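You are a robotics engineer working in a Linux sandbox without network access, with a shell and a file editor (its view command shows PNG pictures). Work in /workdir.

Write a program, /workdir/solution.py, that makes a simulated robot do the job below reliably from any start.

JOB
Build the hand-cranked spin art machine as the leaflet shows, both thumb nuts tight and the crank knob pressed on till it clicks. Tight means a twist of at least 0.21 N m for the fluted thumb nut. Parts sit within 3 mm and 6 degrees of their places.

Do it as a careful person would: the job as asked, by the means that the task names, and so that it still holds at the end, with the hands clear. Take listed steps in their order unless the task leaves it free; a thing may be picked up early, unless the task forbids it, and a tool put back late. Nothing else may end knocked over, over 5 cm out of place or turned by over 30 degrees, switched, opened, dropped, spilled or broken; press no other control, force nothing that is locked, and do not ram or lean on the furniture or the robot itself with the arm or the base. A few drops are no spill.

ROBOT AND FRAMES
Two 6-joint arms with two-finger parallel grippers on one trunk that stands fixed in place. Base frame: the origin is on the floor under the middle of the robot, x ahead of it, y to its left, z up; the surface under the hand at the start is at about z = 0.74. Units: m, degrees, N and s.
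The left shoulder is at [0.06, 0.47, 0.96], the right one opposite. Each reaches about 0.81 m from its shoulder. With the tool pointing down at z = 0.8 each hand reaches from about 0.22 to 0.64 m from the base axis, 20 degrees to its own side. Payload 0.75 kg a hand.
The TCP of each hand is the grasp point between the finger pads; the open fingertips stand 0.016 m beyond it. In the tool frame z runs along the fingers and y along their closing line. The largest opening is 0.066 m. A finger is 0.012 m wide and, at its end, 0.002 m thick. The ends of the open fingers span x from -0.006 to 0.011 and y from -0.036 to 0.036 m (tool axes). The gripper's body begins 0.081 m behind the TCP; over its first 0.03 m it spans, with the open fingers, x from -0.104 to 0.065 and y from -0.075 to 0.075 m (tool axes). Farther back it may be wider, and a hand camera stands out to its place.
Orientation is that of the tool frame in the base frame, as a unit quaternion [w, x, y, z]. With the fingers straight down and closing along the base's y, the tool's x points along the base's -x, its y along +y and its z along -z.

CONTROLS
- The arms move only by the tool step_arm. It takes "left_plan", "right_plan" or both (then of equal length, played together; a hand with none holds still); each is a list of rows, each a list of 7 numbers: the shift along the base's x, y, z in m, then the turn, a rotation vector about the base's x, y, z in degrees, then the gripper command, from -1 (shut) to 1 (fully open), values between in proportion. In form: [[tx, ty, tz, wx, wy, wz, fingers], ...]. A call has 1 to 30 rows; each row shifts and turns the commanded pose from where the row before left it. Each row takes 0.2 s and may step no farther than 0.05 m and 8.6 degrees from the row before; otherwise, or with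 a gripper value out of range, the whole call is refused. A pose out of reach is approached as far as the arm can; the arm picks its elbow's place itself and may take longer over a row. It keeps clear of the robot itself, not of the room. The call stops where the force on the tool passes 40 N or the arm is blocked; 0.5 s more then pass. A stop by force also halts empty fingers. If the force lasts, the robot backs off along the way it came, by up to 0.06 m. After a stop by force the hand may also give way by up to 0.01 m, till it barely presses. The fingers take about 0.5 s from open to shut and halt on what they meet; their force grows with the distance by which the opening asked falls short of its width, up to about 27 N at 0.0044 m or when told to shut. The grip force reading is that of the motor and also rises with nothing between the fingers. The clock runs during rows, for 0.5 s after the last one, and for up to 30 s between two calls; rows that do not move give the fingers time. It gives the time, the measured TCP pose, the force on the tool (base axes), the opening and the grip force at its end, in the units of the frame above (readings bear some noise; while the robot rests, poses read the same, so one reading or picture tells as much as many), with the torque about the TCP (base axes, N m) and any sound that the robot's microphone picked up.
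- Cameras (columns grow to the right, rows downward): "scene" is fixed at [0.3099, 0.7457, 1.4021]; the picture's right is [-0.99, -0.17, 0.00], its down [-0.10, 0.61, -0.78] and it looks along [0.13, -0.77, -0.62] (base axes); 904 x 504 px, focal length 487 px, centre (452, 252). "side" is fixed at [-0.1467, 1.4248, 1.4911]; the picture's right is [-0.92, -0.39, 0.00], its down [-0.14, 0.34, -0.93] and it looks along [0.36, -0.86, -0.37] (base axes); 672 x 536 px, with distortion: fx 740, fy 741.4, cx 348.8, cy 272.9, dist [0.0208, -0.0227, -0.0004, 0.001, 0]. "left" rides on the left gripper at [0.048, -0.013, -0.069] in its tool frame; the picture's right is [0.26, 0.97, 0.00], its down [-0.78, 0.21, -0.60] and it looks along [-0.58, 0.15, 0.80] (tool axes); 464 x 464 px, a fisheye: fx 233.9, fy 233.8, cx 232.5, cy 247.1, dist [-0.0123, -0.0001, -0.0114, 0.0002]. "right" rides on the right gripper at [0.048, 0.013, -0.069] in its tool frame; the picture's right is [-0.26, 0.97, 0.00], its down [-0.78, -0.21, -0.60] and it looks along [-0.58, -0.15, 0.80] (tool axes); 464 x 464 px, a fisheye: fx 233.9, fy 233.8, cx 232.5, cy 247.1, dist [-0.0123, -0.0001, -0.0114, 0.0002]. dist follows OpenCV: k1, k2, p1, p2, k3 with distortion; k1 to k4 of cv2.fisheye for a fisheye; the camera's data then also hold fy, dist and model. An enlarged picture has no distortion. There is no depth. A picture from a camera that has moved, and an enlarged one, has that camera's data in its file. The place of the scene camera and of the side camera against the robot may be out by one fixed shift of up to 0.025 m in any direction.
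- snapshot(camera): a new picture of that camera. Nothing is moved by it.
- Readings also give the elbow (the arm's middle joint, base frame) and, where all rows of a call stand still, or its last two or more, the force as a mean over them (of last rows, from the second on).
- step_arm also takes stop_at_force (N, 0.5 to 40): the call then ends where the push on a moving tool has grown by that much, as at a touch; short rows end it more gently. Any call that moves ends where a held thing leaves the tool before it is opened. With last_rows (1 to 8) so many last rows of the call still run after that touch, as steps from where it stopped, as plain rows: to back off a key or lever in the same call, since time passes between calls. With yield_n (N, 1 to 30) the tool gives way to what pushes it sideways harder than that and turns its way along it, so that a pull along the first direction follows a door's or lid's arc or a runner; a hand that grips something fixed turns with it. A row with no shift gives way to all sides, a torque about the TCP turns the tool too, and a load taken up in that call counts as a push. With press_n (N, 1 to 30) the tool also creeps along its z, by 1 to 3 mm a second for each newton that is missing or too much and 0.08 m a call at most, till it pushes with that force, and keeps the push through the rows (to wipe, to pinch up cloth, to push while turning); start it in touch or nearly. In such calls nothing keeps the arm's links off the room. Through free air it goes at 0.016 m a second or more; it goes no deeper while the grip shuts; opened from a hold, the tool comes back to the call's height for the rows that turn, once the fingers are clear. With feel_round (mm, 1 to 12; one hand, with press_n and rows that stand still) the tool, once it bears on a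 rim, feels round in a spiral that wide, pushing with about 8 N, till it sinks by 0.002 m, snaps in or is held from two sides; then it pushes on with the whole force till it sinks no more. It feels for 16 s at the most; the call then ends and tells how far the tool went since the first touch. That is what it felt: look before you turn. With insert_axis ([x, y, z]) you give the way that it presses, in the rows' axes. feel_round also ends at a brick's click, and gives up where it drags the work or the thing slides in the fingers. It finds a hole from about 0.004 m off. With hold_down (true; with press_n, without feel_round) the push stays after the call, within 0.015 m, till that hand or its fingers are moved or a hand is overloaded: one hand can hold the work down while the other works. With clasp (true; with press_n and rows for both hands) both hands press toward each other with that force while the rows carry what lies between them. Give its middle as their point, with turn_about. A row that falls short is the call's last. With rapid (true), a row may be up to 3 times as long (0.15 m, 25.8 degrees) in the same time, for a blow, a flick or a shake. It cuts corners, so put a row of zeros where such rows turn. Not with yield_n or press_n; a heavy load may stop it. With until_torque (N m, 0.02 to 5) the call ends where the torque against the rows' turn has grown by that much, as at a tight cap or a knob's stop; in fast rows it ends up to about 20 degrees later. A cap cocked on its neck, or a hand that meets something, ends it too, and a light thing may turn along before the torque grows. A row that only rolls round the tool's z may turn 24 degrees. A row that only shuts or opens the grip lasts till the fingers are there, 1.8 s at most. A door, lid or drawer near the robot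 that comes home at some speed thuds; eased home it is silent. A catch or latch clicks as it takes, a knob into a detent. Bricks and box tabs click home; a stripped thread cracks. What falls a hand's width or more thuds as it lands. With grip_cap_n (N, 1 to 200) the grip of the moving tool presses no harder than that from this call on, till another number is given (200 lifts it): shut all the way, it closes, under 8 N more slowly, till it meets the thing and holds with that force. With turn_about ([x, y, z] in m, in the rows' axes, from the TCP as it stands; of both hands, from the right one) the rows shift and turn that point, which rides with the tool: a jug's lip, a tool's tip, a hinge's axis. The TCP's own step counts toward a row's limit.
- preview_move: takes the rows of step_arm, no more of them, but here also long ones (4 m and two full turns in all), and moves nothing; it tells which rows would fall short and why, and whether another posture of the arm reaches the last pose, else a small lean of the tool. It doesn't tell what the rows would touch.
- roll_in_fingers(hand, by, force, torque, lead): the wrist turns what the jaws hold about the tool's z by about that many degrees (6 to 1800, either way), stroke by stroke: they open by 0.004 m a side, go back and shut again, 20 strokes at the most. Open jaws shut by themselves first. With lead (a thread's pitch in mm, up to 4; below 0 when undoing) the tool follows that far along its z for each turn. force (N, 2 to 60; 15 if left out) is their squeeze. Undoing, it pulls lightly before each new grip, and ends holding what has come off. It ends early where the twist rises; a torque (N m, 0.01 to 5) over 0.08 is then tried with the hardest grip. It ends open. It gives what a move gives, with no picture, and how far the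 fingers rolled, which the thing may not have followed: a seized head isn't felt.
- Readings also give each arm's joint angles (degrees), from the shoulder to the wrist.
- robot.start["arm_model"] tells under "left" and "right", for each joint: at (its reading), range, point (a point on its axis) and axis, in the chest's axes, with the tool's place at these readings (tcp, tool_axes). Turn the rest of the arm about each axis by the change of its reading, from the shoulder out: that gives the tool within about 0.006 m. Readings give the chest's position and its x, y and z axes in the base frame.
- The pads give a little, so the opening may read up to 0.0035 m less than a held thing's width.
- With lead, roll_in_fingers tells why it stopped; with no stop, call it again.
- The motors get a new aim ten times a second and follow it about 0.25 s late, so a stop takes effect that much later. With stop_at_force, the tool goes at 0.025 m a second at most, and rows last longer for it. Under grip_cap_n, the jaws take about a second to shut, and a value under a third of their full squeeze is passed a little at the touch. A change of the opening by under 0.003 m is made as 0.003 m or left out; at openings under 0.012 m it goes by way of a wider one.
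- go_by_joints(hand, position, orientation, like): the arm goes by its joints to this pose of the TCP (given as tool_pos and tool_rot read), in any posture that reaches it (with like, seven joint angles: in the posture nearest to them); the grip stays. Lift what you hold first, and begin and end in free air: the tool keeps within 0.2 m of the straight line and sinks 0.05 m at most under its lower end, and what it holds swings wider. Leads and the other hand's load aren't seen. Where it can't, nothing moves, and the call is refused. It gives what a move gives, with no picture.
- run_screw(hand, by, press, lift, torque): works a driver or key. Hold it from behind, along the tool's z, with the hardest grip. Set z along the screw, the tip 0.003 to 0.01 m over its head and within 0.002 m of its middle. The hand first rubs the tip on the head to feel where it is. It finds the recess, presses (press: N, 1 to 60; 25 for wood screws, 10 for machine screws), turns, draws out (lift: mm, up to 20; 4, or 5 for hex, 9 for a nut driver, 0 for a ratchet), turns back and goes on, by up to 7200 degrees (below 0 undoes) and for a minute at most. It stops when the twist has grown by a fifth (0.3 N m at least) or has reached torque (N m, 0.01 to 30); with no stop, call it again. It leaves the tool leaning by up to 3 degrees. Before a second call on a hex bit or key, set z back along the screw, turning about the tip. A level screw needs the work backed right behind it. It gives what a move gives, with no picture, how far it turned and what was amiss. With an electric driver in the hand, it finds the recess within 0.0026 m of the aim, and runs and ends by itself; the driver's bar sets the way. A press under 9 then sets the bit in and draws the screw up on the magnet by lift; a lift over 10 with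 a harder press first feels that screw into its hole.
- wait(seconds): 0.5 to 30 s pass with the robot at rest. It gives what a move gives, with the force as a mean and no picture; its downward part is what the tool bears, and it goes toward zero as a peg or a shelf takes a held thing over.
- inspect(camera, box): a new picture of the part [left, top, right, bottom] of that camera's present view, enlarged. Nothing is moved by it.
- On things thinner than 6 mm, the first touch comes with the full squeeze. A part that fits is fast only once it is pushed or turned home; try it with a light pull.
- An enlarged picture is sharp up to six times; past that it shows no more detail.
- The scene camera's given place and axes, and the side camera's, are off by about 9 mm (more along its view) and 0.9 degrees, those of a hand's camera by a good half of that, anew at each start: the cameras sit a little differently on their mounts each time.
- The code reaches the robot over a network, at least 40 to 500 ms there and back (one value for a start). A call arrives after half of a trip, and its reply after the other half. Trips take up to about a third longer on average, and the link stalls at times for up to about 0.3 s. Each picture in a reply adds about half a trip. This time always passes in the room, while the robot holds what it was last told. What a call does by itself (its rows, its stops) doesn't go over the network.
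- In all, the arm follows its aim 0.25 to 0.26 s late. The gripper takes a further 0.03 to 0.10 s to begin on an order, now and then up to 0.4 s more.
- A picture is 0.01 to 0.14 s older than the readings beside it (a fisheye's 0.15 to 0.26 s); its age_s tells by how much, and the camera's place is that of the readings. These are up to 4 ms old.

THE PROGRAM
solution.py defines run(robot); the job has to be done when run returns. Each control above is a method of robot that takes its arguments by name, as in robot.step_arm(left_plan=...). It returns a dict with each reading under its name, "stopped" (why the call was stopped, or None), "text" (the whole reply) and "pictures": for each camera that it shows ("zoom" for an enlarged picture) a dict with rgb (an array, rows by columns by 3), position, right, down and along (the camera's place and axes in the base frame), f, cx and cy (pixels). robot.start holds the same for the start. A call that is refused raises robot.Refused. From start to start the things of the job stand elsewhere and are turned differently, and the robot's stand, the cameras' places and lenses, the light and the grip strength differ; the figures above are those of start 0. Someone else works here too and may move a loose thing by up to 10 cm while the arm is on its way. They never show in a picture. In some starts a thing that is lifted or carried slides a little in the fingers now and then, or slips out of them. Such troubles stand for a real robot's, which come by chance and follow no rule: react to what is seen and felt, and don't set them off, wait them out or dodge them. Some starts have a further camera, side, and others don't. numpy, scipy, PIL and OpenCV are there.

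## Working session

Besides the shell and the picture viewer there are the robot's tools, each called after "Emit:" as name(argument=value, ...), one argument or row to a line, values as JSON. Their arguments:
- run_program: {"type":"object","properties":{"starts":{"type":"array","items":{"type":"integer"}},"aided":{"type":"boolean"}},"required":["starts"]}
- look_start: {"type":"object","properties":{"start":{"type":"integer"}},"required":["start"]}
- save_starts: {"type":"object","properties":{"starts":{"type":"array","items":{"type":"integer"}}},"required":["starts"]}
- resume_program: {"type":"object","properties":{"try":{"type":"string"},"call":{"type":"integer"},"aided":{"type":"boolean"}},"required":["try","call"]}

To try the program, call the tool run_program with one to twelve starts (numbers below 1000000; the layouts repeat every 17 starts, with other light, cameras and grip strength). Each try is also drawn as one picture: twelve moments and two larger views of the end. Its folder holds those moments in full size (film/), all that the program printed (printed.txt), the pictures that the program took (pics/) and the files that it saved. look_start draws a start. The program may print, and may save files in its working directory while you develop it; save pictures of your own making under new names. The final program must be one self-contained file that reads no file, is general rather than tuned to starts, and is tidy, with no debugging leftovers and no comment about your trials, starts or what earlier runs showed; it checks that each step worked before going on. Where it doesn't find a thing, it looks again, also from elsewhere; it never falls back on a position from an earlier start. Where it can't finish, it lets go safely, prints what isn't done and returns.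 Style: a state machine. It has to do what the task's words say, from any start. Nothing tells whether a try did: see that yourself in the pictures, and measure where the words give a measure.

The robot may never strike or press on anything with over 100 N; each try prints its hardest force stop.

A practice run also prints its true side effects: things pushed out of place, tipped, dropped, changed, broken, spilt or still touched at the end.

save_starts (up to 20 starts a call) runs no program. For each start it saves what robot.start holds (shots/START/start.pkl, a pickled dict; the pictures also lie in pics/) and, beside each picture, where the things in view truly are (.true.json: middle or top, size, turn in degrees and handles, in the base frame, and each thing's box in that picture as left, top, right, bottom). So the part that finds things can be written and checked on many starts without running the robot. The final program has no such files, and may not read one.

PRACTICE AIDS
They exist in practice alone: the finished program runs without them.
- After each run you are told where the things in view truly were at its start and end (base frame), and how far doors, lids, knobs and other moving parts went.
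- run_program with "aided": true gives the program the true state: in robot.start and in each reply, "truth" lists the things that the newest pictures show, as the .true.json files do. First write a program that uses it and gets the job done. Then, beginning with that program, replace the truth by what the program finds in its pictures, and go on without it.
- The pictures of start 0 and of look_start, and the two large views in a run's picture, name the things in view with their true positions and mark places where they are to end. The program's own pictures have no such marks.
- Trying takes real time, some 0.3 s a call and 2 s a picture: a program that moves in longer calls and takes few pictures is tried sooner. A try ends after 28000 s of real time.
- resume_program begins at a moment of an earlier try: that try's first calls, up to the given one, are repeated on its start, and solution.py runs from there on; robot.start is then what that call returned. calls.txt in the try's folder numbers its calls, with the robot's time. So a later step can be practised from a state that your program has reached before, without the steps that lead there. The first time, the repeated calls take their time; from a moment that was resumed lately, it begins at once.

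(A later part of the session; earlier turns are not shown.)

```bash
cd /workdir; cat src/a_geom.py src/b_kin.py src/d_parts.py src/f_belief.py src/g_arm.py
```

```text
import collections
import functools

import numpy as np
import cv2
from scipy import ndimage, optimize, spatial


# ---------------------------------------------------------------- geometry

UP = np.array([0.0, 0.0, 1.0])


def unit(v):
    v = np.asarray(v, float)
    return v / max(np.linalg.norm(v), 1e-12)


def rot(vec):
    """Rotation matrix of a rotation vector in radians."""
    return cv2.Rodrigues(np.asarray(vec, float))[0]


def rotvec(R):
    w = np.array([R[2, 1] - R[1, 2], R[0, 2] - R[2, 0], R[1, 0] - R[0, 1]]) / 2
    s, c = np.linalg.norm(w), (np.trace(R[:3, :3]) - 1) / 2
    if c < -0.9:
        return cv2.Rodrigues(np.ascontiguousarray(R[:3, :3]))[0].ravel()
    return w * (np.arctan2(s, c) / s if s > 1e-12 else 1.0)


def rot_z(degrees):
    return rot([0, 0, np.radians(degrees)])


def pose(R=None, p=(0, 0, 0)):
    T = np.eye(4)
    if R is not None:
        T[:3, :3] = R
    T[:3, 3] = p
    return T


def shift(x=0.0, y=0.0, z=0.0):
    return pose(None, (x, y, z))


def inv(T):
    return pose(T[:3, :3].T, -T[:3, :3].T @ T[:3, 3])


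def twisted(T, twist):
    """A pose shifted and turned about its own origin, both in the outer frame's axes."""
    return pose(rot(twist[3:]) @ T[:3, :3], T[:3, 3] + twist[:3])


def difference(goal, T):
    """The twist that takes a pose to the goal."""
    return np.r_[goal[:3, 3] - T[:3, 3], rotvec(goal[:3, :3] @ T[:3, :3].T)]


def raised(T, height):
    return shift(z=height) @ T


def tilt(T):
    return np.degrees(np.arccos(np.clip(T[2, 2], -1, 1)))


def yaw(T):
    return np.degrees(np.arctan2(T[1, 0], T[0, 0]))


def apply(T, points):
    return np.asarray(points, float) @ T[:3, :3].T + T[:3, 3]


def quat_matrix(q):
    w, x, y, z = unit(q)
    return np.array([[1 - 2 * (y * y + z * z), 2 * (x * y - w * z), 2 * (x * z + w * y)],
                     [2 * (x * y + w * z), 1 - 2 * (x * x + z * z), 2 * (y * z - w * x)],
                     [2 * (x * z - w * y), 2 * (y * z + w * x), 1 - 2 * (x * x + y * y)]])


def matrix_quat(R):
    vec = rotvec(R)
    angle = np.linalg.norm(vec)
    return np.r_[np.cos(angle / 2), np.sin(angle / 2) * unit(vec)]
from a_geom import *


# ---------------------------------------------------------------- arm kinematics

SIDES = {"left": 1.0, "right": -1.0}
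ELBOW_OFFSET, UPPER_ARM, FOREARM, HAND = 0.05955, 0.3, 0.3, 0.1998
JOINT_LOW = np.array([-165.0, -95, 10, -110, 22, -165])
JOINT_HIGH = np.array([165.0, 68.5, 170, 110, 120, 165])


def shoulder(side):
    return np.array([0.06, 0.47 * SIDES[side], 0.96])


def forward(side, q):
    """Tool pose, joint points and joint axes for six joint angles in degrees."""
    s = SIDES[side]
    offsets = (shoulder(side), (0, 0, 0), (ELBOW_OFFSET, 0, UPPER_ARM), (0, 0, 0), (0, 0, FOREARM), (0, 0, 0))
    local = np.array([(0, 0, -s), (0, 1, 0), (0, 1, 0), (0, 0, -s), (0, 1, 0), (0, 0, -s)], float)
    T, points, axes = np.eye(4), [], []
    for offset, axis, angle in zip(offsets, local, np.radians(q)):
        T = T @ pose(rot(axis * angle), offset)
        points.append(T[:3, 3])
        axes.append(T[:3, :3] @ axis)
    return T @ shift(z=HAND), np.array(points), np.array(axes)


def jacobian(side, q):
    """Tool shift (m) and turn (rad) per degree of each joint."""
    T, points, axes = forward(side, q)
    return np.radians(np.vstack([np.cross(axes, T[:3, 3] - points).T, axes.T]))


def inverse(side, T):
    """Joint angles for one tool pose or a stack of them; a pose out of reach gives a straight elbow."""
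    s = SIDES[side]
    R = T[..., :3, :3]
    d = T[..., :3, 3] - HAND * R[..., 2] - shoulder(side)
    yaw, out, high = np.arctan2(d[..., 1], d[..., 0]), np.hypot(d[..., 0], d[..., 1]), d[..., 2]
    upper, crook = np.hypot(ELBOW_OFFSET, UPPER_ARM), np.arctan2(ELBOW_OFFSET, UPPER_ARM)
    bend = np.arccos(np.clip((out ** 2 + high ** 2 - upper ** 2 - FOREARM ** 2) / (2 * upper * FOREARM), -1, 1))
    first = np.arctan2(out, high) - np.arctan2(FOREARM * np.sin(bend), upper + FOREARM * np.cos(bend))
    cy, sy = np.cos(yaw)[..., None], np.sin(yaw)[..., None]
    cp, sp = np.cos(first + bend)[..., None], np.sin(first + bend)[..., None]
    ahead = cy * R[..., 0, :] + sy * R[..., 1, :]
    x, y, z = cp * ahead - sp * R[..., 2, :], cy * R[..., 1, :] - sy * R[..., 0, :], sp * ahead + cp * R[..., 2, :]
    return np.degrees(np.stack([-s * yaw, first - crook, bend + crook, -s * np.arctan2(y[..., 2], x[..., 2]),
                                np.arccos(np.clip(z[..., 2], -1, 1)), -s * np.arctan2(z[..., 1], -z[..., 0])], -1))


def tool_rotation(heading, lean=0.0):
    """Fingers down and leaning toward the heading, which is also the way that the hand's camera faces."""
    return rot_z(heading) @ rot([0, np.radians(180 - lean), 0])
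from c_solids import *


# ---------------------------------------------------------------- the kit's parts and the hand (mm)

PLATE_TOP, PIN_TOP, STUD_TOP, HOLDER_TOP = 16, 50, 75, 30.3
SPINDLE_X, MIDDLE_X, CRANK_X, STUD_X, HOLDER_Y = -56, 12, 85, 158, 50
GEAR_FOOT, BRIDGE_FOOT, BRIDGE_TOP = 24, 57, 65
CRANK_THROW = 38


def teeth(colour, count, z0, z1, root, tip):
    corners = [(r, side * width / 2, z) for r, width in ((root - 0.6, 5.4), (tip, 1.2)) for side in (-1, 1)
               for z in (z0 + 2, z1 - 2)] + [(r, 0, z) for r in (root - 0.6, tip) for z in (z0, z1)]
    return [Solid(colour, Hull(np.array(corners) @ rot_z(360 * k / count).T)) for k in range(count)]


def square_end(colour, z0, z1):
    return [Solid(colour, block(z0, z1 - 1.6, 11, 11)), Solid(colour, block(z1 - 1.6, z1, 11, 11, taper=1.6))]


def spacer(colour, radius, height, bore):
    return turned(colour, [(0, radius - 0.5), (0.5, radius), (height - 0.5, radius), (height, radius - 0.5)],
                  [(0, bore + 1), (1, bore), (height - 1, bore), (height, bore + 1)])


def base_solids():
    solids = [Solid("slate", block(3, PLATE_TOP - 0.7, 360, 143.6)),
              Solid("slate", block(PLATE_TOP - 0.7, PLATE_TOP, 360, 143.6, taper=0.7))]
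    for colour, y in (("teal", HOLDER_Y), ("pink", -HOLDER_Y)):
        solids += turned(colour, [(PLATE_TOP, 20.5), (HOLDER_TOP - 0.9, 20.5), (HOLDER_TOP, 19.6)],
                         [(PLATE_TOP, 15.6), (HOLDER_TOP - 0.9, 15.6), (HOLDER_TOP, 16.5)], (-STUD_X, y))
    for x in (-STUD_X, STUD_X):
        solids += turned("steel", [(PLATE_TOP, 4), (STUD_TOP - 1.5, 4), (STUD_TOP, 2.8)], at=(x, 0))
    for x in (SPINDLE_X, MIDDLE_X, CRANK_X):
        solids += turned("steel", [(PLATE_TOP, 3), (PIN_TOP - 1.3, 3), (PIN_TOP, 1.7)], at=(x, 0))
    return solids


def bridge_solids():
    holes = [Cone(0, 8, r, at=(x, 0)) for x, r in ((-STUD_X, 4.7), (STUD_X, 4.7), (SPINDLE_X, 8.7), (CRANK_X, 8.7))]
    boss = turned("white", [(8, 14), (18.5, 14), (20, 12.5)], [(8, 8.7), (20, 8.7)], (SPINDLE_X, 0))
    return [Solid("white", block(0, 8, 352.4, 45.2), *holes), *boss]


def nut_solids():
    lobe = [(x, side * y, z) for x, y, z in ((12, 5, 6), (12, 5, 19.8), (15.4, 1.8, 7.3), (15.4, 1.8, 18.5),
                                             (14.2, 1.8, 6), (14.2, 1.8, 19.8)) for side in (-1, 1)]
    return [Solid("black", Cone(0, 6, 8.9), Cone(0, 6, 4)), Solid("black", Cone(6, 19.8, 13.5), Cone(6, 19.8, 6)),
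            Solid("brass", Cone(6, 19.8, 6), Cone(6, 19.8, 3.9)),
            *[Solid("black", Hull(np.array(lobe) @ rot_z(45 * k).T)) for k in range(8)]]


def bottle_solids(colour):
    return turned(colour, [(0, 14), (1, 14.9), (56, 14.9), (64, 9.2)]) + \
        turned("white", [(64, 9.4), (74, 9.4), (74, 4), (88, 2.5)])


def cradle_solids():
    solids = [Solid("purple", Cone(0, 13, 17)), Solid("purple", block(13, 17, 109.8, 57.4))]
    for end in (-1, 1):
        solids.append(Solid("purple", block(17, 24, 3.6, 57.4, (end * 53.1, 0))))
        solids += [Solid("purple", block(17, 24, 33, 2.4, (end * 34.8, side * 27.5))) for side in (-1, 1)]
    return solids


def crank_arm_solids():
    return [Solid("orange", Cone(0, 13.6, 13.85), block(0, 13.6, 11.7, 11.7)),
            Solid("orange", block(0, 9.7, CRANK_THROW - 7, 17.6, (CRANK_THROW / 2 + 3.5, 0))),
            Solid("orange", Cone(0, 9.7, 8.8, at=(CRANK_THROW, 0))),
            *turned("steel", [(9.7, 3.95), (26.8, 3.95), (27.8, 3)], at=(CRANK_THROW, 0))]


def finger_solids(side):
    knuckle = [(12.65, 3.8, -20), (12.85, 17.75, -20), (-16.6, 3.35, -20), (-17, 14, -20)]
    tip = [(x, y, 16) for x in (5.7, -4.3) for y in (0, 1.65)]
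    upper = [(17, 4, -38), (16.5, 24, -36), (-30, 6.5, -54), (-29, 26, -54), (-20, 6, -72), (-20, 26, -72),
             (15, 7, -72), (15, 26, -72)]
    bulge = [(x, y, z) for x, z, inner in ((15, -36, 4), (21, -39, 4.5), (24.5, -44, 5), (24.5, -52, 6), (17, -59, 7))
             for y in (inner, 26)]
    mirror = np.array([1, side, 1])
    return [Solid("black", Hull((tip + knuckle) * mirror)), Solid(None, Hull((knuckle + upper) * mirror)),
            Solid(None, Hull(bulge * mirror))]


SHAPES = {name: Shape(solids) for name, solids in {
    "base": base_solids(),
    "bush": spacer("brass", 9.95, 8, 3.4),
    "pillar": spacer("steel", 9, 41, 4.35),
    "crank gear": turned("orange", [(0, 51.9), (8, 51.9), (8, 10.85), (30.8, 10.85), (30.8, 7.9), (41.5, 7.9)])
    + [Solid(None, Cone(41.5, 54, 7.7))] + teeth("orange", 44, 0, 8, 51.9, 57.5),
    "double gear": turned("green", [(9, 46.95), (17, 46.95), (17, 10.9), (31, 10.9)], [(9, 3.2), (31, 3.2)])
    + [Solid(None, Cone(0, 9, 20))] + teeth("green", 40, 9, 17, 46.95, 52.5),
    "spindle gear": turned("yellow", [(0, 12.8), (9, 12.8), (9, 14.4), (17, 14.4), (17, 10.95), (30.7, 10.95),
                                      (30.7, 7.95), (57.3, 7.95)])
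    + [Solid(None, Cone(57.3, 70, 7.7))] + teeth("yellow", 14, 9, 17, 14.4, 20.1),
    "bridge": bridge_solids(),
    "nut": nut_solids(),
    "teal bottle": bottle_solids("teal"),
    "pink bottle": bottle_solids("pink"),
    "bowl": turned("blue", [(0, 81.9), (51, 81.9), (52, 80.9)], [(0, 14.6), (6.5, 14.6), (6.5, 78.3), (52, 78.3)])
    + turned("blue", [(6.5, 18.2), (11.7, 18.2)], [(6.5, 14.6), (11.7, 14.6)]),
    "cradle": cradle_solids(),
    "canvas": [Solid("white", block(0, 15.3, 99.7, 49.6)), Solid("white", block(15.3, 16, 99.7, 49.6, taper=0.7))],
    "ring": turned("red", [(0, 86.7), (12.5, 86.7), (16, 82.8)], [(0, 83), (8.4, 83), (8.4, 67), (16, 67)]),
    "crank arm": crank_arm_solids(),
    "knob": turned("black", [(0, 10.8), (18, 10.8), (26.6, 12.4), (31, 12), (35.4, 6.7)], [(0, 4), (18, 4)]),
    "leaflet": [Solid("paper", Hull([(x, 0.5 * up + 0.87 * back, 4 + 0.87 * up - 0.5 * back)
                                     for x in (-210, 210) for up in (0, 297) for back in (0, 3)]))],
}.items()}
SQUARES = {kind: Shape([Solid(colour, Cone(foot - 8, foot, 7.9)), *square_end(colour, foot, top)])
           for kind, colour, foot, top in (("crank gear", "orange", 41.5, 54), ("spindle gear", "yellow", 57.3, 70))}
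FINGERS = {side: Shape(finger_solids(side)) for side in (-1, 1)}
PALM = Shape([Solid(None, block(-125, -70, 50, 150, (-5, 0)))])
from e_vision import *


# ---------------------------------------------------------------- one filter over the arms' errors and the things' poses

GOOD_FIT = 0.6


class Belief:
    """A Kalman filter. Each owner keeps its own estimate and takes corrections; the covariance is kept here."""

    def __init__(self):
        self.covariance, self.slots = np.zeros((0, 0)), {}

    def reset(self, owner, root):
        """Forgets all about an owner's error but its spread."""
        if owner not in self.slots:
            self.slots[owner] = slice(len(self.covariance), len(self.covariance) + len(root))
            self.covariance = np.pad(self.covariance, (0, len(root)))
        self.fade(owner, np.zeros(len(root)), root)

    def fade(self, owner, kept, root):
        slot = self.slots[owner]
        self.covariance[slot] *= kept[:, None]
        self.covariance[:, slot] *= kept
        self.loosen(owner, root)

    def loosen(self, owner, root):
        slot = self.slots[owner]
        self.covariance[slot, slot] += root @ root.T

    def tie(self, thing, parent, root):
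        """The thing now sits on the parent, with some play."""
        self.reset(thing, 0 * root)
        lever = np.eye(6)
        lever[:3, 3:] = np.cross(np.eye(3), thing.pose[:3, 3] - parent.pose[:3, 3]).T
        own, other = self.slots[thing], self.slots[parent]
        self.covariance[own] = lever @ self.covariance[other]
        self.covariance[:, own] = self.covariance[:, other] @ lever.T
        self.loosen(thing, root)

    def observe(self, arm, views, subjects, things, repeats=2):
        """Fits the subjects in an arm's views and learns from those that fit well. Gives these."""
        camera = arm.camera
        gain = np.zeros((6 * len(subjects) + 6, len(self.covariance)))
        gain[:6, self.slots[arm]] = arm.sensitivity(camera[:3, 3])
        noise = [np.diag(spread(0.15, 0.05))]
        for k, thing in enumerate(subjects):
            gain[6 * k + 6:6 * k + 12, self.slots[thing]] = np.eye(6)
            blur = 0.002 * np.linalg.norm(thing.middle - camera[:3, 3])
            noise.append(np.repeat([blur, blur / thing.shape.radius], 3))
        root = np.linalg.cholesky(gain @ self.covariance @ gain.T + np.diag(np.concatenate(noise) ** 2))
        before, fits = [thing.pose for thing in subjects], []
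        for start in np.vstack([np.zeros(len(root)), np.random.default_rng(0).normal(0, 0.7, (6, len(root)))]):
            fits.append(Fit(views, camera, subjects, things, root, 6, start, arm.own_things()))
            for thing, at in zip(subjects, before):
                thing.pose = at
            if fits[-1].overall > 0.8 or fits[0].sway < 5:
                break
        fit = max(fits, key=lambda fit: fit.overall)
        for thing, support in zip(subjects, fit.support):
            thing.score = support
        good = [thing for thing, count in zip(subjects, fit.count) if thing.score > GOOD_FIT + 0.12 * (fit.sway > 12) and count >= 12]
        if len(good) < len(subjects):
            return self.observe(arm, views, good, things, repeats) if good else []
        link = np.linalg.solve(root, gain @ self.covariance).T
        for owner, slot in self.slots.items():
            owner.correct(link[slot] @ fit.value)
        if repeats and np.linalg.norm(difference(fit.camera, camera)[3:]) > np.radians(1.2):
            return self.observe(arm, views, subjects, things, repeats - 1)
        self.covariance -= link @ (np.eye(len(root)) - fit.covariance) @ link.T
        self.covariance = (self.covariance + self.covariance.T) / 2
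        return subjects
from f_belief import *


# ---------------------------------------------------------------- one arm: its calibration, its moves and its camera

OPEN, TIP, PAD = 0.066, 0.016, np.array([0.0007, 0.0, 0.012])


class Setback(Exception):
    """A step did not work out."""


class Stopped(Setback):
    """The robot cut a move short."""


class Arm:
    """Works in true hand poses. Its error is made of joint offsets, the stand's twist, the hand's twist and a drift."""

    OFFSETS, STAND, WRIST, DRIFT = slice(0, 6), slice(6, 12), slice(12, 18), slice(18, 24)
    SPREAD = np.r_[1.2, 0.8, 1.0, 3.5, 2.5, 3.5, np.diag(spread([1.5, 1.5, 3], 0.15)), np.diag(spread(1, 0.3)),
                   np.diag(spread(0.7, 0.15))]
    FINGER_FRAME = shift(0.0027, 0, -0.0015)
    DEAD_BAND = np.array([0.17, 0.78, 0.42, 0.13, 0.22, 0.2])
    JITTER = np.array([0.08, 0.1, 0.12, 0.08, 0.14, 0.1])

    def __init__(self, robot, side, belief):
        self.robot, self.side, self.belief = robot, side, belief
        self.error = np.zeros(len(self.SPREAD))
        belief.reset(self, np.diag(self.SPREAD))
        self.lead = np.outer([-1, 1], self.DEAD_BAND)
        self.way = np.zeros(6)
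        self.asked, self.held, self.grasp, self.parked = OPEN, None, None, False
        self.read(robot.start)
        self.aim = forward(side, self.q - self.sag(self.q))[0]
        self.looked_at = self.q
        self.view = View(robot.start["pictures"][side])
        self.mount = inv(forward(side, self.q)[0]) @ self.view.given

    # -- calibration

    def correct(self, change):
        self.error += change

    def frames(self):
        stand = twisted(shift(*shoulder(self.side)), self.error[self.STAND]) @ shift(*-shoulder(self.side))
        return stand, twisted(self.FINGER_FRAME, self.error[self.WRIST] + self.error[self.DRIFT])

    def hand_at(self, q):
        stand, wrist = self.frames()
        return stand @ forward(self.side, q + self.error[self.OFFSETS])[0] @ wrist

    def joints_for(self, hands):
        stand, wrist = self.frames()
        return inverse(self.side, inv(stand) @ hands @ inv(wrist)) - self.error[self.OFFSETS]

    def reach(self, hands):
        """From the shoulder to the wrist."""
        stand, wrist = self.frames()
        return (inv(stand) @ hands @ inv(wrist) @ shift(z=-HAND))[..., :3, 3] - shoulder(self.side)

    @property
    def hand(self):
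        return self.hand_at(self.q)

    @property
    def camera(self):
        return self.hand @ self.mount

    def sensitivity(self, point):
        """The twist about a point that rides on the hand, for each part of the error."""
        hand, points, axes = forward(self.side, self.q + self.error[self.OFFSETS])

        def turns(about, pivots):
            return np.vstack([np.cross(about, point - pivots).T, about.T])

        def frame(about, pivot):
            return np.hstack([np.vstack([about.T, np.zeros((3, 3))]), turns(about, pivot)])
        wrist = frame(hand[:3, :3].T, hand[:3, 3])
        return np.hstack([np.radians(turns(axes, points)), frame(np.eye(3), shoulder(self.side)), wrist, wrist])

    def calibrate_mount(self):
        """Finds the camera's true place on the hand from the open fingers. Tells whether that worked."""
        views = [self.picture(), self.picture([132, 110, 332, 310])]
        hand = pose(tool_rotation(0), (0, 0, 1))
        things, camera = hand_things(hand, OPEN), hand @ self.mount
        for used, mm, degrees in ((views[:1], 6, 0.5), (views, 1.5, 0.3)):
            fit = Fit(used, camera, things[:2], things, np.vstack([spread(mm, degrees), np.zeros((12, 6))]), rounds=5)
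            camera = fit.camera
        if fit.overall > 0.6:
            self.mount = inv(hand) @ camera
        return fit.overall > 0.6

    # -- readings and pictures

    def read(self, reply):
        """Takes the joint angles from a reply, sharpened by the finer readings of the tool and the elbow."""
        side = self.side
        q = np.delete(reply[side + "_joint angles"], 2).astype(float)
        tool, points, axes = forward(side, q)
        elbow = np.radians(np.cross(axes, points[2] - points).T) * [1, 1, 0, 0, 0, 0]
        off = difference(pose(quat_matrix(reply[side + "_tool_rot"]), reply[side + "_tool_pos"]), tool)
        weight = 1 / np.repeat([0.035, 0.035, 1e-4, 7e-4, 3e-4], 3)
        self.q = q + np.linalg.lstsq(np.vstack([np.eye(6), jacobian(side, q), elbow]) * weight[:, None],
                                     np.r_[np.zeros(6), off, reply[side + "_elbow"] - points[2]] * weight, rcond=None)[0]
        self.opening, self.force = reply[side + "_opening"], np.array(reply[side + "_force"])
        self.reply = reply

    def rest(self, seconds=0.5):
        self.read(self.robot.wait(seconds=seconds))

    def picture(self, box=None):
        travel = np.linalg.norm(self.q - self.looked_at)
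        kept = np.ones(len(self.error))
        kept[self.DRIFT] = np.exp(-travel / 30)
        self.belief.fade(self, kept, np.diag(self.SPREAD * np.sqrt(1 - kept ** 2)))
        self.error, self.looked_at = self.error * kept, self.q
        if box is None:
            self.view = View(self.robot.snapshot(camera=self.side)["pictures"][self.side])
            return self.view
        return View(self.robot.inspect(camera=self.side, box=[int(x) for x in box])["pictures"]["zoom"], self.view.white)

    def pixels(self, points):
        return self.view.project(apply(inv(self.camera), np.atleast_2d(points)))

    def close_up(self, points, margin=10):
        """An enlarged picture of the part of the view that shows these points."""
        pixels = np.clip(self.pixels(points), 0, self.view.size)
        half = np.clip(np.ptp(pixels, axis=0).max() / 2 + margin, 40, 120)
        middle = np.clip((pixels.min(0) + pixels.max(0)) / 2, half, self.view.size - half)
        return self.picture([*middle - half, *middle + half])

    def own_things(self):
        """What of the hand and its load may hide things."""
        hand = self.hand
        if self.held:
            self.held.pose = hand @ inv(self.grasp)
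        return hand_things(hand, self.opening + 0.001 * bool(self.held)) + [self.held] * bool(self.held)

    # -- moves

    @staticmethod
    def sag(q):
        upper, fore = np.sin(np.radians(q[1] + 11)), np.sin(np.radians(q[1] + q[2]))
        return np.array([0, 0.8 * upper + 0.53 * fore, 0.45 * fore, 0, 0, 0])

    def take_aim(self):
        """Sets the commanded pose outright, so that it is known exactly."""
        reply = self.robot.go_by_joints(hand=self.side, position=self.aim[:3, 3].tolist(),
                                        orientation=matrix_quat(self.aim[:3, :3]).tolist(),
                                        like=np.insert(self.q, 2, 0).tolist())
        self.read(reply)

    def send(self, aims, **options):
        """Commands these poses in turn, one a row."""
        rows = []
        for aim in aims:
            step = difference(aim, self.aim)
            parts = int(max(np.linalg.norm(step[:3]) / 0.049, np.linalg.norm(step[3:]) / np.radians(8.5))) + 1
            rows += [[*step[:3] / parts, *np.degrees(step[3:]) / parts, 2 * self.asked / OPEN - 1]] * parts
            self.aim = aim
        for first in range(0, len(rows), 30):
            self.absorb(self.robot.step_arm(**{self.side + "_plan": np.array(rows[first:first + 30]).tolist()}, **options))

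    def absorb(self, reply):
        self.read(reply)
        if reply["stopped"]:
            self.aim, self.way = forward(self.side, self.q)[0], np.zeros(6)
            raise Stopped(reply["stopped"])

    def command(self, q):
        """The pose to ask for so that the joints come to rest at these angles."""
        lead = self.lead.mean(0) + self.way * (self.lead[1] - self.lead[0]) / 2
        return forward(self.side, q - self.sag(q) + lead)[0]

    def follow(self, path, free=True, linger=0, **options):
        """Goes through joint angles, leading each joint by its dead band. Moves in free air teach it the bands."""
        aims, last = [], self.q
        for q in path:
            moving = np.abs(q - last) > 0.02
            self.way = np.where(moving, np.sign(q - last), self.way * 0.5)
            aims.append(self.command(q))
            last = np.where(moving, q, last)
        self.send(aims + aims[-1:] * linger, **options)
        if free and np.linalg.norm(self.reach(self.hand)) < 0.592:
            miss = np.clip(self.q - path[-1], -1, 1) * (np.abs(self.way) > 0.9)
            self.lead -= miss * np.where(np.outer([-1, 1], self.way) > 0, 0.6, 0.3)
            middle, band = self.lead.mean(0), (self.lead[1] - self.lead[0]) / 2
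            self.lead = middle + np.outer([-1, 1], np.clip(band, 0.6 * self.DEAD_BAND, 1.6 * self.DEAD_BAND))

    def glide(self, hands, pace=0.035, **options):
        """Goes through hand poses that lie close together, at about this pace a row, easing in and out."""
        steps = np.array([difference(b, a) for a, b in zip(hands, hands[1:])])
        effort = np.maximum(np.linalg.norm(steps[:, :3], axis=1) / pace, np.linalg.norm(steps[:, 3:], axis=1) / 0.125)
        done = np.r_[0, np.cumsum(effort + 1e-6)]
        count = int(np.ceil(done[-1] + min(done[-1], 1.5)))
        speed = np.minimum(np.minimum(np.arange(count) + 1.5, count - np.arange(count)), 2.5)
        joints = self.joints_for(np.array(hands))
        stops = np.cumsum(speed) / speed.sum() * done[-1]
        self.follow(np.array([np.interp(stops, done, joints[:, j]) for j in range(6)]).T, **options)

    def line(self, goal, pace=0.02, **options):
        self.glide(straight(self.hand, goal), pace, **options)

    def home_in(self, goal, point, within=0.0005, lever=0.06, tries=6, **options):
        """Nudges the joints till a point of the hand is where the goal puts it. Only joints that help are moved."""
        choices = (np.arange(1, 64)[:, None] >> np.arange(6)) & 1 > 0
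        weight = np.array([1, 1, 0.5, lever, lever, lever])
        for attempt in range(tries + 1):
            here = self.hand @ shift(*point)
            off = difference(goal @ shift(*point), here) * weight
            if np.linalg.norm(off) < within or attempt == tries:
                return np.linalg.norm(off)
            J = self.sensitivity(here[:3, 3])[:, self.OFFSETS] * weight[:, None]
            offers = []
            for used in choices:
                change = np.zeros(6)
                change[used] = np.linalg.solve(J[:, used].T @ J[:, used] + 1e-7 * np.eye(used.sum()), J[:, used].T @ off)
                offers.append((np.sum((off - J @ change) ** 2) + np.sum((J * self.JITTER * used) ** 2)
                               + 1e-7 * change @ change, change))
            self.follow([self.q + min(offers, key=lambda offer: offer[0])[1]], linger=1, **options)

    def grip(self, opening, rows=1, **options):
        self.asked = float(np.clip(opening, 0, OPEN))
        self.send([self.aim] * rows, **options)


def straight(start, goal):
    step = difference(goal, start)
    count = int(max(np.linalg.norm(step[:3]) / 0.01, np.linalg.norm(step[3:]) / 0.06)) + 1
    return [twisted(start, step * k / count) for k in range(count + 1)]
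```

```bash
cd /workdir; cat src/l_task.py; cat dev/x1.py
```

```text
from k_plan import *


# ---------------------------------------------------------------- the job

# A part, what it goes on, its seat there (mm), the heights over the seat at which it meets a guide (mm),
# and the angle after which it looks the same again if it is to lie in line with the base.
Step = collections.namedtuple("Step", "kind support seat entries period")
STEPS = (*(Step("bush", "base", (x, 0, PLATE_TOP), (34,), 0) for x in (CRANK_X, MIDDLE_X, SPINDLE_X)),
         Step("crank gear", "base", (CRANK_X, 0, GEAR_FOOT), (26,), 90),
         Step("double gear", "base", (MIDDLE_X, 0, GEAR_FOOT), (26,), 0),
         Step("spindle gear", "base", (SPINDLE_X, 0, GEAR_FOOT), (26,), 90),
         *(Step("pillar", "base", (x, 0, PLATE_TOP), (59,), 0) for x in (STUD_X, -STUD_X)),
         Step("bridge", "base", (0, 0, BRIDGE_FOOT), (37, 21), 0),
         *(Step("nut", "base", (x, 0, BRIDGE_TOP), (10,), 0) for x in (STUD_X, -STUD_X)),
         Step("teal bottle", "base", (-STUD_X, HOLDER_Y, PLATE_TOP), (14.3,), 0),
         Step("pink bottle", "base", (-STUD_X, -HOLDER_Y, PLATE_TOP), (14.3,), 0),
         Step("bowl", "bridge", (SPINDLE_X, 0, 8), (12,), 0),
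         Step("cradle", "spindle gear", (0, 0, 57.3), (12.7,), 180),
         Step("canvas", "cradle", (0, 0, 17), (7,), 0),
         Step("ring", "bowl", (0, 0, 43.6), (8.4,), 0),
         Step("crank arm", "crank gear", (0, 0, 41.5), (12.5,), 360),
         Step("knob", "crank arm", (CRANK_THROW, 0, 9.7), (18.1,), 0))
TURNS = {"bridge": (0,), "cradle": (0, 90, 180, 270), "canvas": (0, 180), "crank arm": (0, 90, 180, 270)}
LANDMARKS = ("bridge", "bowl", "ring")
PATIENCE = 12


class Builder:
    """The state machine. Each state is a method that gives the next state, or None at the end."""

    def __init__(self, robot):
        self.robot, self.world = robot, World(robot)
        self.arm = self.move = None
        self.done, self.tries, self.scouted = 0, collections.Counter(), False

    def run(self, state):
        while state:
            try:
                state = state()
            except (Setback, self.robot.Refused) as setback:
                self.trouble, state = setback, self.recover

    @property
    def step(self):
        return STEPS[min(self.done, len(STEPS) - 1)]

    @property
    def support(self):
        return next(thing for thing in self.world.things if thing.kind == self.step.support)

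    def count(self, what):
        self.tries[what] += 1
        return self.tries[what]

    # -- getting about

    def travel(self, arm, goal):
        for other in self.world.arms.values():
            if other is not arm:
                self.park(other)
        self.arm, arm.parked = arm, False
        arm.glide(Space(self.world).route(arm, goal))

    def park(self, arm):
        if not arm.parked:
            arm.glide(Space(self.world).route(arm, pose(tool_rotation(0), (0.25, 0.42 * SIDES[arm.side], 1.03))))
            arm.parked = True

    def view(self, arm, point, distance, heading=0, lean=0):
        """Brings the arm's camera to look at a point. Tells whether it can get there."""
        goal = viewpoint(Space(self.world), arm, point, distance, heading, lean)
        if goal is not None:
            arm.asked = OPEN
            self.travel(arm, goal)
            arm.rest()
        return goal is not None

    def nearer_arm(self, point):
        return self.world.arms["left" if point[1] > 0 else "right"]

    # -- finding things

    def calibrate(self):
        """Each arm learns its errors from its own fingers and from the base."""
        world = self.world
        for arm in world.arms.values():
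            arm.take_aim()
        for side, arm in world.arms.items():
            for x, y in ((0.43, 0.1), (0.43, -0.1), (0.35, 0.25), (0.5, 0.0), (0.35, -0.25)):
                if self.view(arm, (x, y * SIDES[side], TABLE_Z), 0.33, -15 * SIDES[side]) and arm.calibrate_mount() \
                        and (world.base in world.look(arm) if world.base else world.find_base(arm)):
                    break
            else:
                raise Setback("the base is not to be seen")
            for heading, lean, distance in ((-60, 15, 0.3), (15, 25, 0.27)):
                if self.view(arm, world.base.middle + (0, 0.05 * SIDES[side], 0), distance, heading * SIDES[side], lean):
                    world.look(arm)
        return self.survey

    def vantages(self, wander=0.0):
        grid = np.array([(x, side * y, 0) for side in (-1, 1) for x, y in ((-0.1, 0.12), (0.15, 0.12), (0.15, 0.42), (-0.1, 0.42))])
        random = np.random.default_rng(self.count("vantages"))
        return [(self.world.base.pose[:3, 3] + offset + wander * random.uniform(-1, 1, 3) * (0.07, 0.12, 0),
                 wander * random.uniform(-70, 70)) for offset in grid]

    def scan(self, point, heading, distance, kinds):
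        world, arm = self.world, self.nearer_arm(point)
        if self.view(arm, point, distance, heading):
            world.look(arm)
            if not world.leaflet:
                world.find_leaflet(arm)
            world.discover(arm, kinds or world.missing())

    def survey(self):
        for point, heading in self.vantages():
            self.scan(point, heading, 0.3, KIT)
        for point, heading in self.vantages(1.0):
            if self.world.missing():
                self.scan(point, heading, 0.25, None)
        return self.choose

    def search(self):
        """Looks for the part that is due, first round where it was, and from new places each time."""
        world, kind = self.world, self.step.kind
        if self.count("search") > 5:
            raise Setback(f"the {kind} is not to be found")
        if self.tries["search"] > 1:
            world.fallen.add(kind)
        places = self.vantages(1.0)
        for lost in [thing for thing in world.things if thing.kind == kind and thing.doubted][-1:]:
            places.sort(key=lambda place: np.linalg.norm(place[0] - lost.middle))
            places = [(lost.middle, heading) for _, heading in places[:2]] + places
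        for point, heading in places:
            if not world.loose(kind):
                self.scan(point, heading, 0.24, None)
        return self.choose

    def scout(self):
        """Looks at the square that the next part goes on."""
        gear = self.support
        top = apply(gear.pose, (0, 0, self.step.seat[2] / 1e3))
        for arm in sorted(self.world.arms.values(), key=lambda arm: -top[1] * SIDES[arm.side]):
            for heading in (-30, 15):
                if self.view(arm, top, 0.16, heading * SIDES[arm.side], 10):
                    self.world.observe(arm, [arm.picture()], self.landmarks())
                    self.scouted = self.world.find_square(arm, gear)
                    if self.scouted:
                        return self.choose
        raise Setback(f"the square on the {gear.kind} is not to be seen")

    def landmarks(self):
        return [self.world.base] + [thing for thing in self.world.certain if thing.seat is not None and thing.kind not in SQUARES
                                    and thing.kind in (*LANDMARKS, self.step.support)]

    # -- choosing

    def seats(self, part):
        """The poses in which the part is in its place, and what it costs that they are out of line with the base."""
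        step, support = self.step, self.support
        place = apply(support.pose, np.array(step.seat) / 1e3)
        angles = yaw(support.pose) + support.square + np.array(TURNS.get(step.kind, ANY_WAY), float)
        half = (step.period or 360) / 2
        askew = np.abs((angles - yaw(self.world.base.pose) + half) % (2 * half) - half) * bool(step.period)
        return np.array([pose(rot_z(angle - part.square), place) for angle in angles]), np.minimum(askew / 15, 1) + askew / 90

    def best_move(self):
        parts = self.world.loose(self.step.kind)
        return plan(self.world, parts, *self.seats(parts[0]), self.step.entries[0] / 1e3 + 0.015)

    def choose(self):
        if self.done == len(STEPS):
            return self.finish
        kind = self.step.kind
        if not self.world.loose(kind):
            return self.search
        if self.step.support in SQUARES and not self.scouted:
            return self.scout
        self.move = self.best_move()
        if kind == "bridge" and self.move.cost > 7 and self.count("tow") <= 2:
            return self.tow
        if self.move is NO_MOVE:
            for part in self.world.loose(kind):
                part.doubted = True
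            raise Setback(f"the {kind} can't be taken")
        return self.approach

    # -- fetching

    def hover(self, arm, part, grasp):
        """Goes over a part and looks whether it is still there."""
        self.travel(arm, within_reach(arm, raised(part.pose @ grasp, HOVER)))
        arm.rest()
        self.world.look(arm)
        there = self.world.confirm(arm, part, self.round_pad(part, grasp))
        if not there:
            self.world.fallen |= {part.kind} if self.count("gone") > 1 else set()
            self.world.discover(arm, self.world.missing())
        return there

    @staticmethod
    def round_pad(part, grasp):
        points = part.points
        return points[np.linalg.norm(points - apply(part.pose @ grasp, PAD), axis=1) < 0.065]

    def approach(self):
        move = self.move
        arm, part = move.arm, move.part
        arm.asked = opening_for(move.grasp.width)
        if not self.hover(arm, part, move.grasp.taken):
            return self.choose
        if part.kind in SQUARES and tilt(part.pose) < 20:
            self.world.find_square(arm, part)
        self.move = self.best_move() if self.world.loose(self.step.kind) else NO_MOVE
        if self.move.part is not part or self.move.arm is not arm:
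            return self.choose if self.count("rethink") < PATIENCE else self.give_up
        off = difference(raised(part.pose @ self.move.grasp.taken, HOVER), arm.hand)
        arm.asked = opening_for(self.move.grasp.width)
        if np.linalg.norm(off[:2]) > 0.012 or np.linalg.norm(off[3:]) > 0.15:
            if not self.hover(arm, part, self.move.grasp.taken):
                return self.choose
        return self.take

    def reach_down(self, arm, part, grasp):
        """Lowers the fingers to a pose on the part, with a last look on the way."""
        arm.home_in(within_reach(arm, raised(part.pose @ grasp, HOVER)), PAD, 0.003, tries=2)
        arm.line(raised(part.pose @ grasp, 0.012), 0.015)
        arm.rest()
        arm.picture()
        if not self.world.confirm(arm, part, self.round_pad(part, grasp)):
            raise Setback(f"the {part.kind} is not where it was")
        goal = part.pose @ grasp
        arm.line(raised(goal, 0.004), 0.006)
        arm.home_in(raised(goal, 0.004), PAD, 0.0012, 0.03, 3)
        arm.line(goal, 0.004, free=False)
        arm.home_in(goal, PAD, 0.0015, 0.03, 1, free=False)

    def take(self):
        arm, part, grasp = self.arm, self.move.part, self.move.grasp
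        self.reach_down(arm, part, grasp.taken)
        arm.grip(0)
        if not self.grips():
            self.world.belief.reset(part, on_table(part))
            raise Setback(f"the fingers missed the {part.kind}")
        self.world.things.remove(part)
        arm.held, arm.grasp = part, grasp.held
        arm.line(within_reach(arm, raised(arm.hand, 0.015)), 0.008, free=False)
        arm.rest()
        self.look_at_hold()
        return self.carry

    def grips(self):
        return -0.006 < self.arm.opening - self.move.grasp.width < 0.003

    def look_at_hold(self, *also):
        arm = self.arm
        if not self.grips():
            raise Setback(f"the {arm.held.kind} has slipped")
        arm.own_things()
        views = [arm.picture(), arm.close_up(np.vstack([self.round_pad(arm.held, arm.grasp), *also]))]
        self.world.check_hold(arm, views)
        return views

    def tow(self):
        """Pulls the bridge nearer by a finger in its hole."""
        bridge = self.world.loose("bridge")[0]
        way = towing(self.world, bridge)
        if way:
            arm, hook, pull = way
            arm.asked = 0.02
            turned_before = bridge.pose[:3, 0]
            if self.hover(arm, bridge, hook) and turned_before @ bridge.pose[:3, 0] > 0.9:
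                arm.grip(0)
                self.reach_down(arm, bridge, hook)
                bridge.pose = bridge.pose @ shift(x=pull)
                self.world.belief.reset(bridge, spread([8, 8, 0.3], [0.3, 0.3, 4]))
                arm.line(bridge.pose @ hook, 0.01, free=False)
                arm.line(bridge.pose @ shift(x=-0.004) @ hook, free=False)
                arm.line(raised(arm.hand, HOVER), free=False)
                arm.asked = OPEN
                self.hover(arm, bridge, hook)
        return self.choose

    # -- placing

    @property
    def goal(self):
        move = self.move
        return self.seats(move.part)[0][move.seat] if move.spot is None else move.spot

    def hand_over_goal(self, height):
        return raised(self.goal, height) @ self.arm.grasp

    def carry(self):
        height = self.step.entries[0] / 1e3 if self.move.spot is None else 0.0
        self.travel(self.arm, within_reach(self.arm, self.hand_over_goal(height + 0.012)))
        return self.insert if self.move.spot is None else self.set_down

    def sink(self, height, pace=0.005):
        """Lowers the part till its foot is so high over its goal. Gives how far short it stays."""
        self.arm.line(self.hand_over_goal(height), pace, free=False)
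        return self.shortfall(height)

    def shortfall(self, height):
        return (self.arm.hand @ inv(self.arm.grasp))[2, 3] - self.goal[2, 3] - height

    def set_down(self):
        self.arm.rest()
        self.look_at_hold()
        self.sink(0.004)
        self.sink(-0.0015, 0.003)
        return self.release

    def line_up(self, entry):
        """Looks at the part and its seat, and brings the part's mouth right over its guide."""
        arm, world = self.arm, self.world
        arm.rest()
        guide = apply(self.goal, np.outer((0, entry), UP))
        views = self.look_at_hold(guide)
        world.observe(arm, views, self.landmarks())
        arm.line(self.hand_over_goal(entry + 0.003), 0.006)
        mouth = inv(arm.grasp)[:3, 3]
        arm.home_in(self.hand_over_goal(entry + 0.003), mouth, lever=max(0.04, min(arm.held.shape.radius, 0.16)))

    def wiggle(self, height, radius, twist):
        """Presses the part down lightly while it circles and twists."""
        angles = np.linspace(0, 4 * np.pi, 25)
        sizes = np.minimum(np.minimum(angles, 4 * np.pi - angles) / np.pi * [[0.5]], 1)[0]
        goal, arm = raised(self.goal, height), self.arm
        path = [twisted(goal, size * np.array([radius * np.cos(a), radius * np.sin(a), 0, 0, 0, np.radians(twist) * np.sin(a)]))
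                for a, size in zip(angles, sizes)]
        arm.follow(arm.joints_for(np.array(path) @ arm.grasp), free=False)
        return self.shortfall(height)

    def insert(self):
        step, arm = self.step, self.arm
        entries = [entry / 1e3 for entry in step.entries]
        for entry in entries:
            self.line_up(entry)
            if step.kind == "nut":
                self.sink(entry - 0.004, 0.003)
                return self.tighten
            depth = max(entry - 0.009, -0.002)
            if self.sink(depth, 0.004) > 0.005 and self.wiggle(depth, 0.002, 4 * (step.kind in TURNS)) > 0.005:
                raise Setback(f"the {step.kind} does not go on")
        if step.kind == "knob":
            return self.release
        short = self.sink(-0.002, 0.008)
        for twist in (7, 14):
            if short > 0.0045:
                short = self.wiggle(-0.003, 0.001, twist * ("gear" in step.kind)) - 0.001
        if short > 0.0045:
            raise Setback(f"the {step.kind} does not go home")
        return self.release

    def let_go(self):
        """Opens the fingers and rises. The part is taken to stay where it was."""
        arm, part = self.arm, self.arm.held
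        arm.own_things()
        arm.grip(opening_for(self.move.grasp.width))
        arm.held = None
        self.world.add(part, on_table(part))
        arm.line(within_reach(arm, raised(arm.hand, HOVER)), 0.012, free=False)

    def release(self):
        arm, part, goal = self.arm, self.arm.held, self.goal
        self.let_go()
        if self.move.spot is not None:
            part.pose = goal
            self.hover(arm, part, self.move.grasp.held)
            return self.choose
        return self.press if part.kind == "knob" else self.check

    def tighten(self):
        arm, part = self.arm, self.arm.held
        for _ in range(4):
            reply = self.robot.roll_in_fingers(hand=arm.side, by=1800, force=15, torque=0.35, lead=1.25)
            arm.read(reply)
            if "twist" in reply["text"]:
                break
        arm.held, arm.asked = None, opening_for(self.move.grasp.width)
        self.world.add(part, on_table(part))
        self.withdraw()
        return self.check

    def withdraw(self):
        """Rises straight up from where the robot's own feeling left the hand."""
        arm = self.arm
        arm.aim = forward(arm.side, arm.q)[0]
        arm.send([raised(arm.aim, HOVER * k / 4) for k in range(1, 5)])
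        arm.aim = forward(arm.side, arm.q - arm.sag(arm.q))[0]
        arm.take_aim()

    def press(self):
        return self.check

    def check(self):
        """Looks whether the part is in its seat. If it isn't, it counts as loose again."""
        arm, world, part, goal = self.arm, self.world, self.move.part, self.goal
        arm.rest()
        part.pose = goal
        world.settle()
        views = [arm.picture(), arm.close_up(self.round_pad(part, self.move.grasp.held))]
        world.observe(arm, views, self.landmarks())
        part.pose = goal = self.goal
        part.score = fit_alone(views, arm.camera, part, world.scene(arm), spread([1, 1, 3], [2, 2, 8]), 5).overall
        off = difference(part.pose, goal)
        if part.score < GOOD_FIT or np.linalg.norm(off[:3]) > 0.0028 or tilt(part.pose) > 4:
            part.doubted = part.score < GOOD_FIT
            raise Setback(f"the {part.kind} is not in its seat")
        part.pose = pose(rot_z(yaw(part.pose)), (*part.pose[:2, 3], goal[2, 3]))
        part.seat = inv(world.base.pose) @ part.pose
        world.settle()
        self.done, self.tries, self.scouted = self.done + 1, collections.Counter(), False
        return self.choose

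    # -- ends

    def recover(self):
        arm = self.arm
        if self.count("setback") > PATIENCE or self.tries["search"] > 5:
            return self.give_up
        if not self.world.base:
            return self.calibrate
        if arm.held and self.grips():
            arm.line(within_reach(arm, raised(arm.hand, 0.012)), 0.006, free=False)
            return self.carry
        if arm.held:
            arm.own_things()
            arm.held.doubted = True
            self.world.add(arm.held, on_table(arm.held))
            self.world.fallen.add(arm.held.kind)
            arm.held = None
        arm.grip(max(arm.asked, opening_for(arm.opening)))
        self.withdraw()
        return self.choose

    def give_up(self):
        print("Not done:", ", ".join(step.kind for step in STEPS[self.done:]), f"({self.trouble})")
        return None

    def finish(self):
        for arm in self.world.arms.values():
            self.park(arm)
        return None


def run(robot):
    builder = Builder(robot)
    builder.run(builder.calibrate)
from harness import *
import harness
def go(B):
    a=B.arm; a.line(raised(a.hand,.04)); a.rest(); out=[]
    qc=inverse(a.side,a.aim); d=np.array([1,1,-1,1,1,1.])
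    seq=[.5*d*np.array([1,3,2,1,1,1])]+[.04*d]*14+[0*d]*2+[.15*d]*6+[-.1*d*np.array([.5,2,1,.5,.6,.6])]*14+[0*d]
    for st in seq:
        qc=qc+st; a.send([forward(a.side,qc)[0]]*2); out.append((qc.copy(),a.q.copy()))
    a.rest(5); out.append((qc.copy(),a.q.copy()))
    pickle.dump(out,open('x1.pkl','wb'))
```

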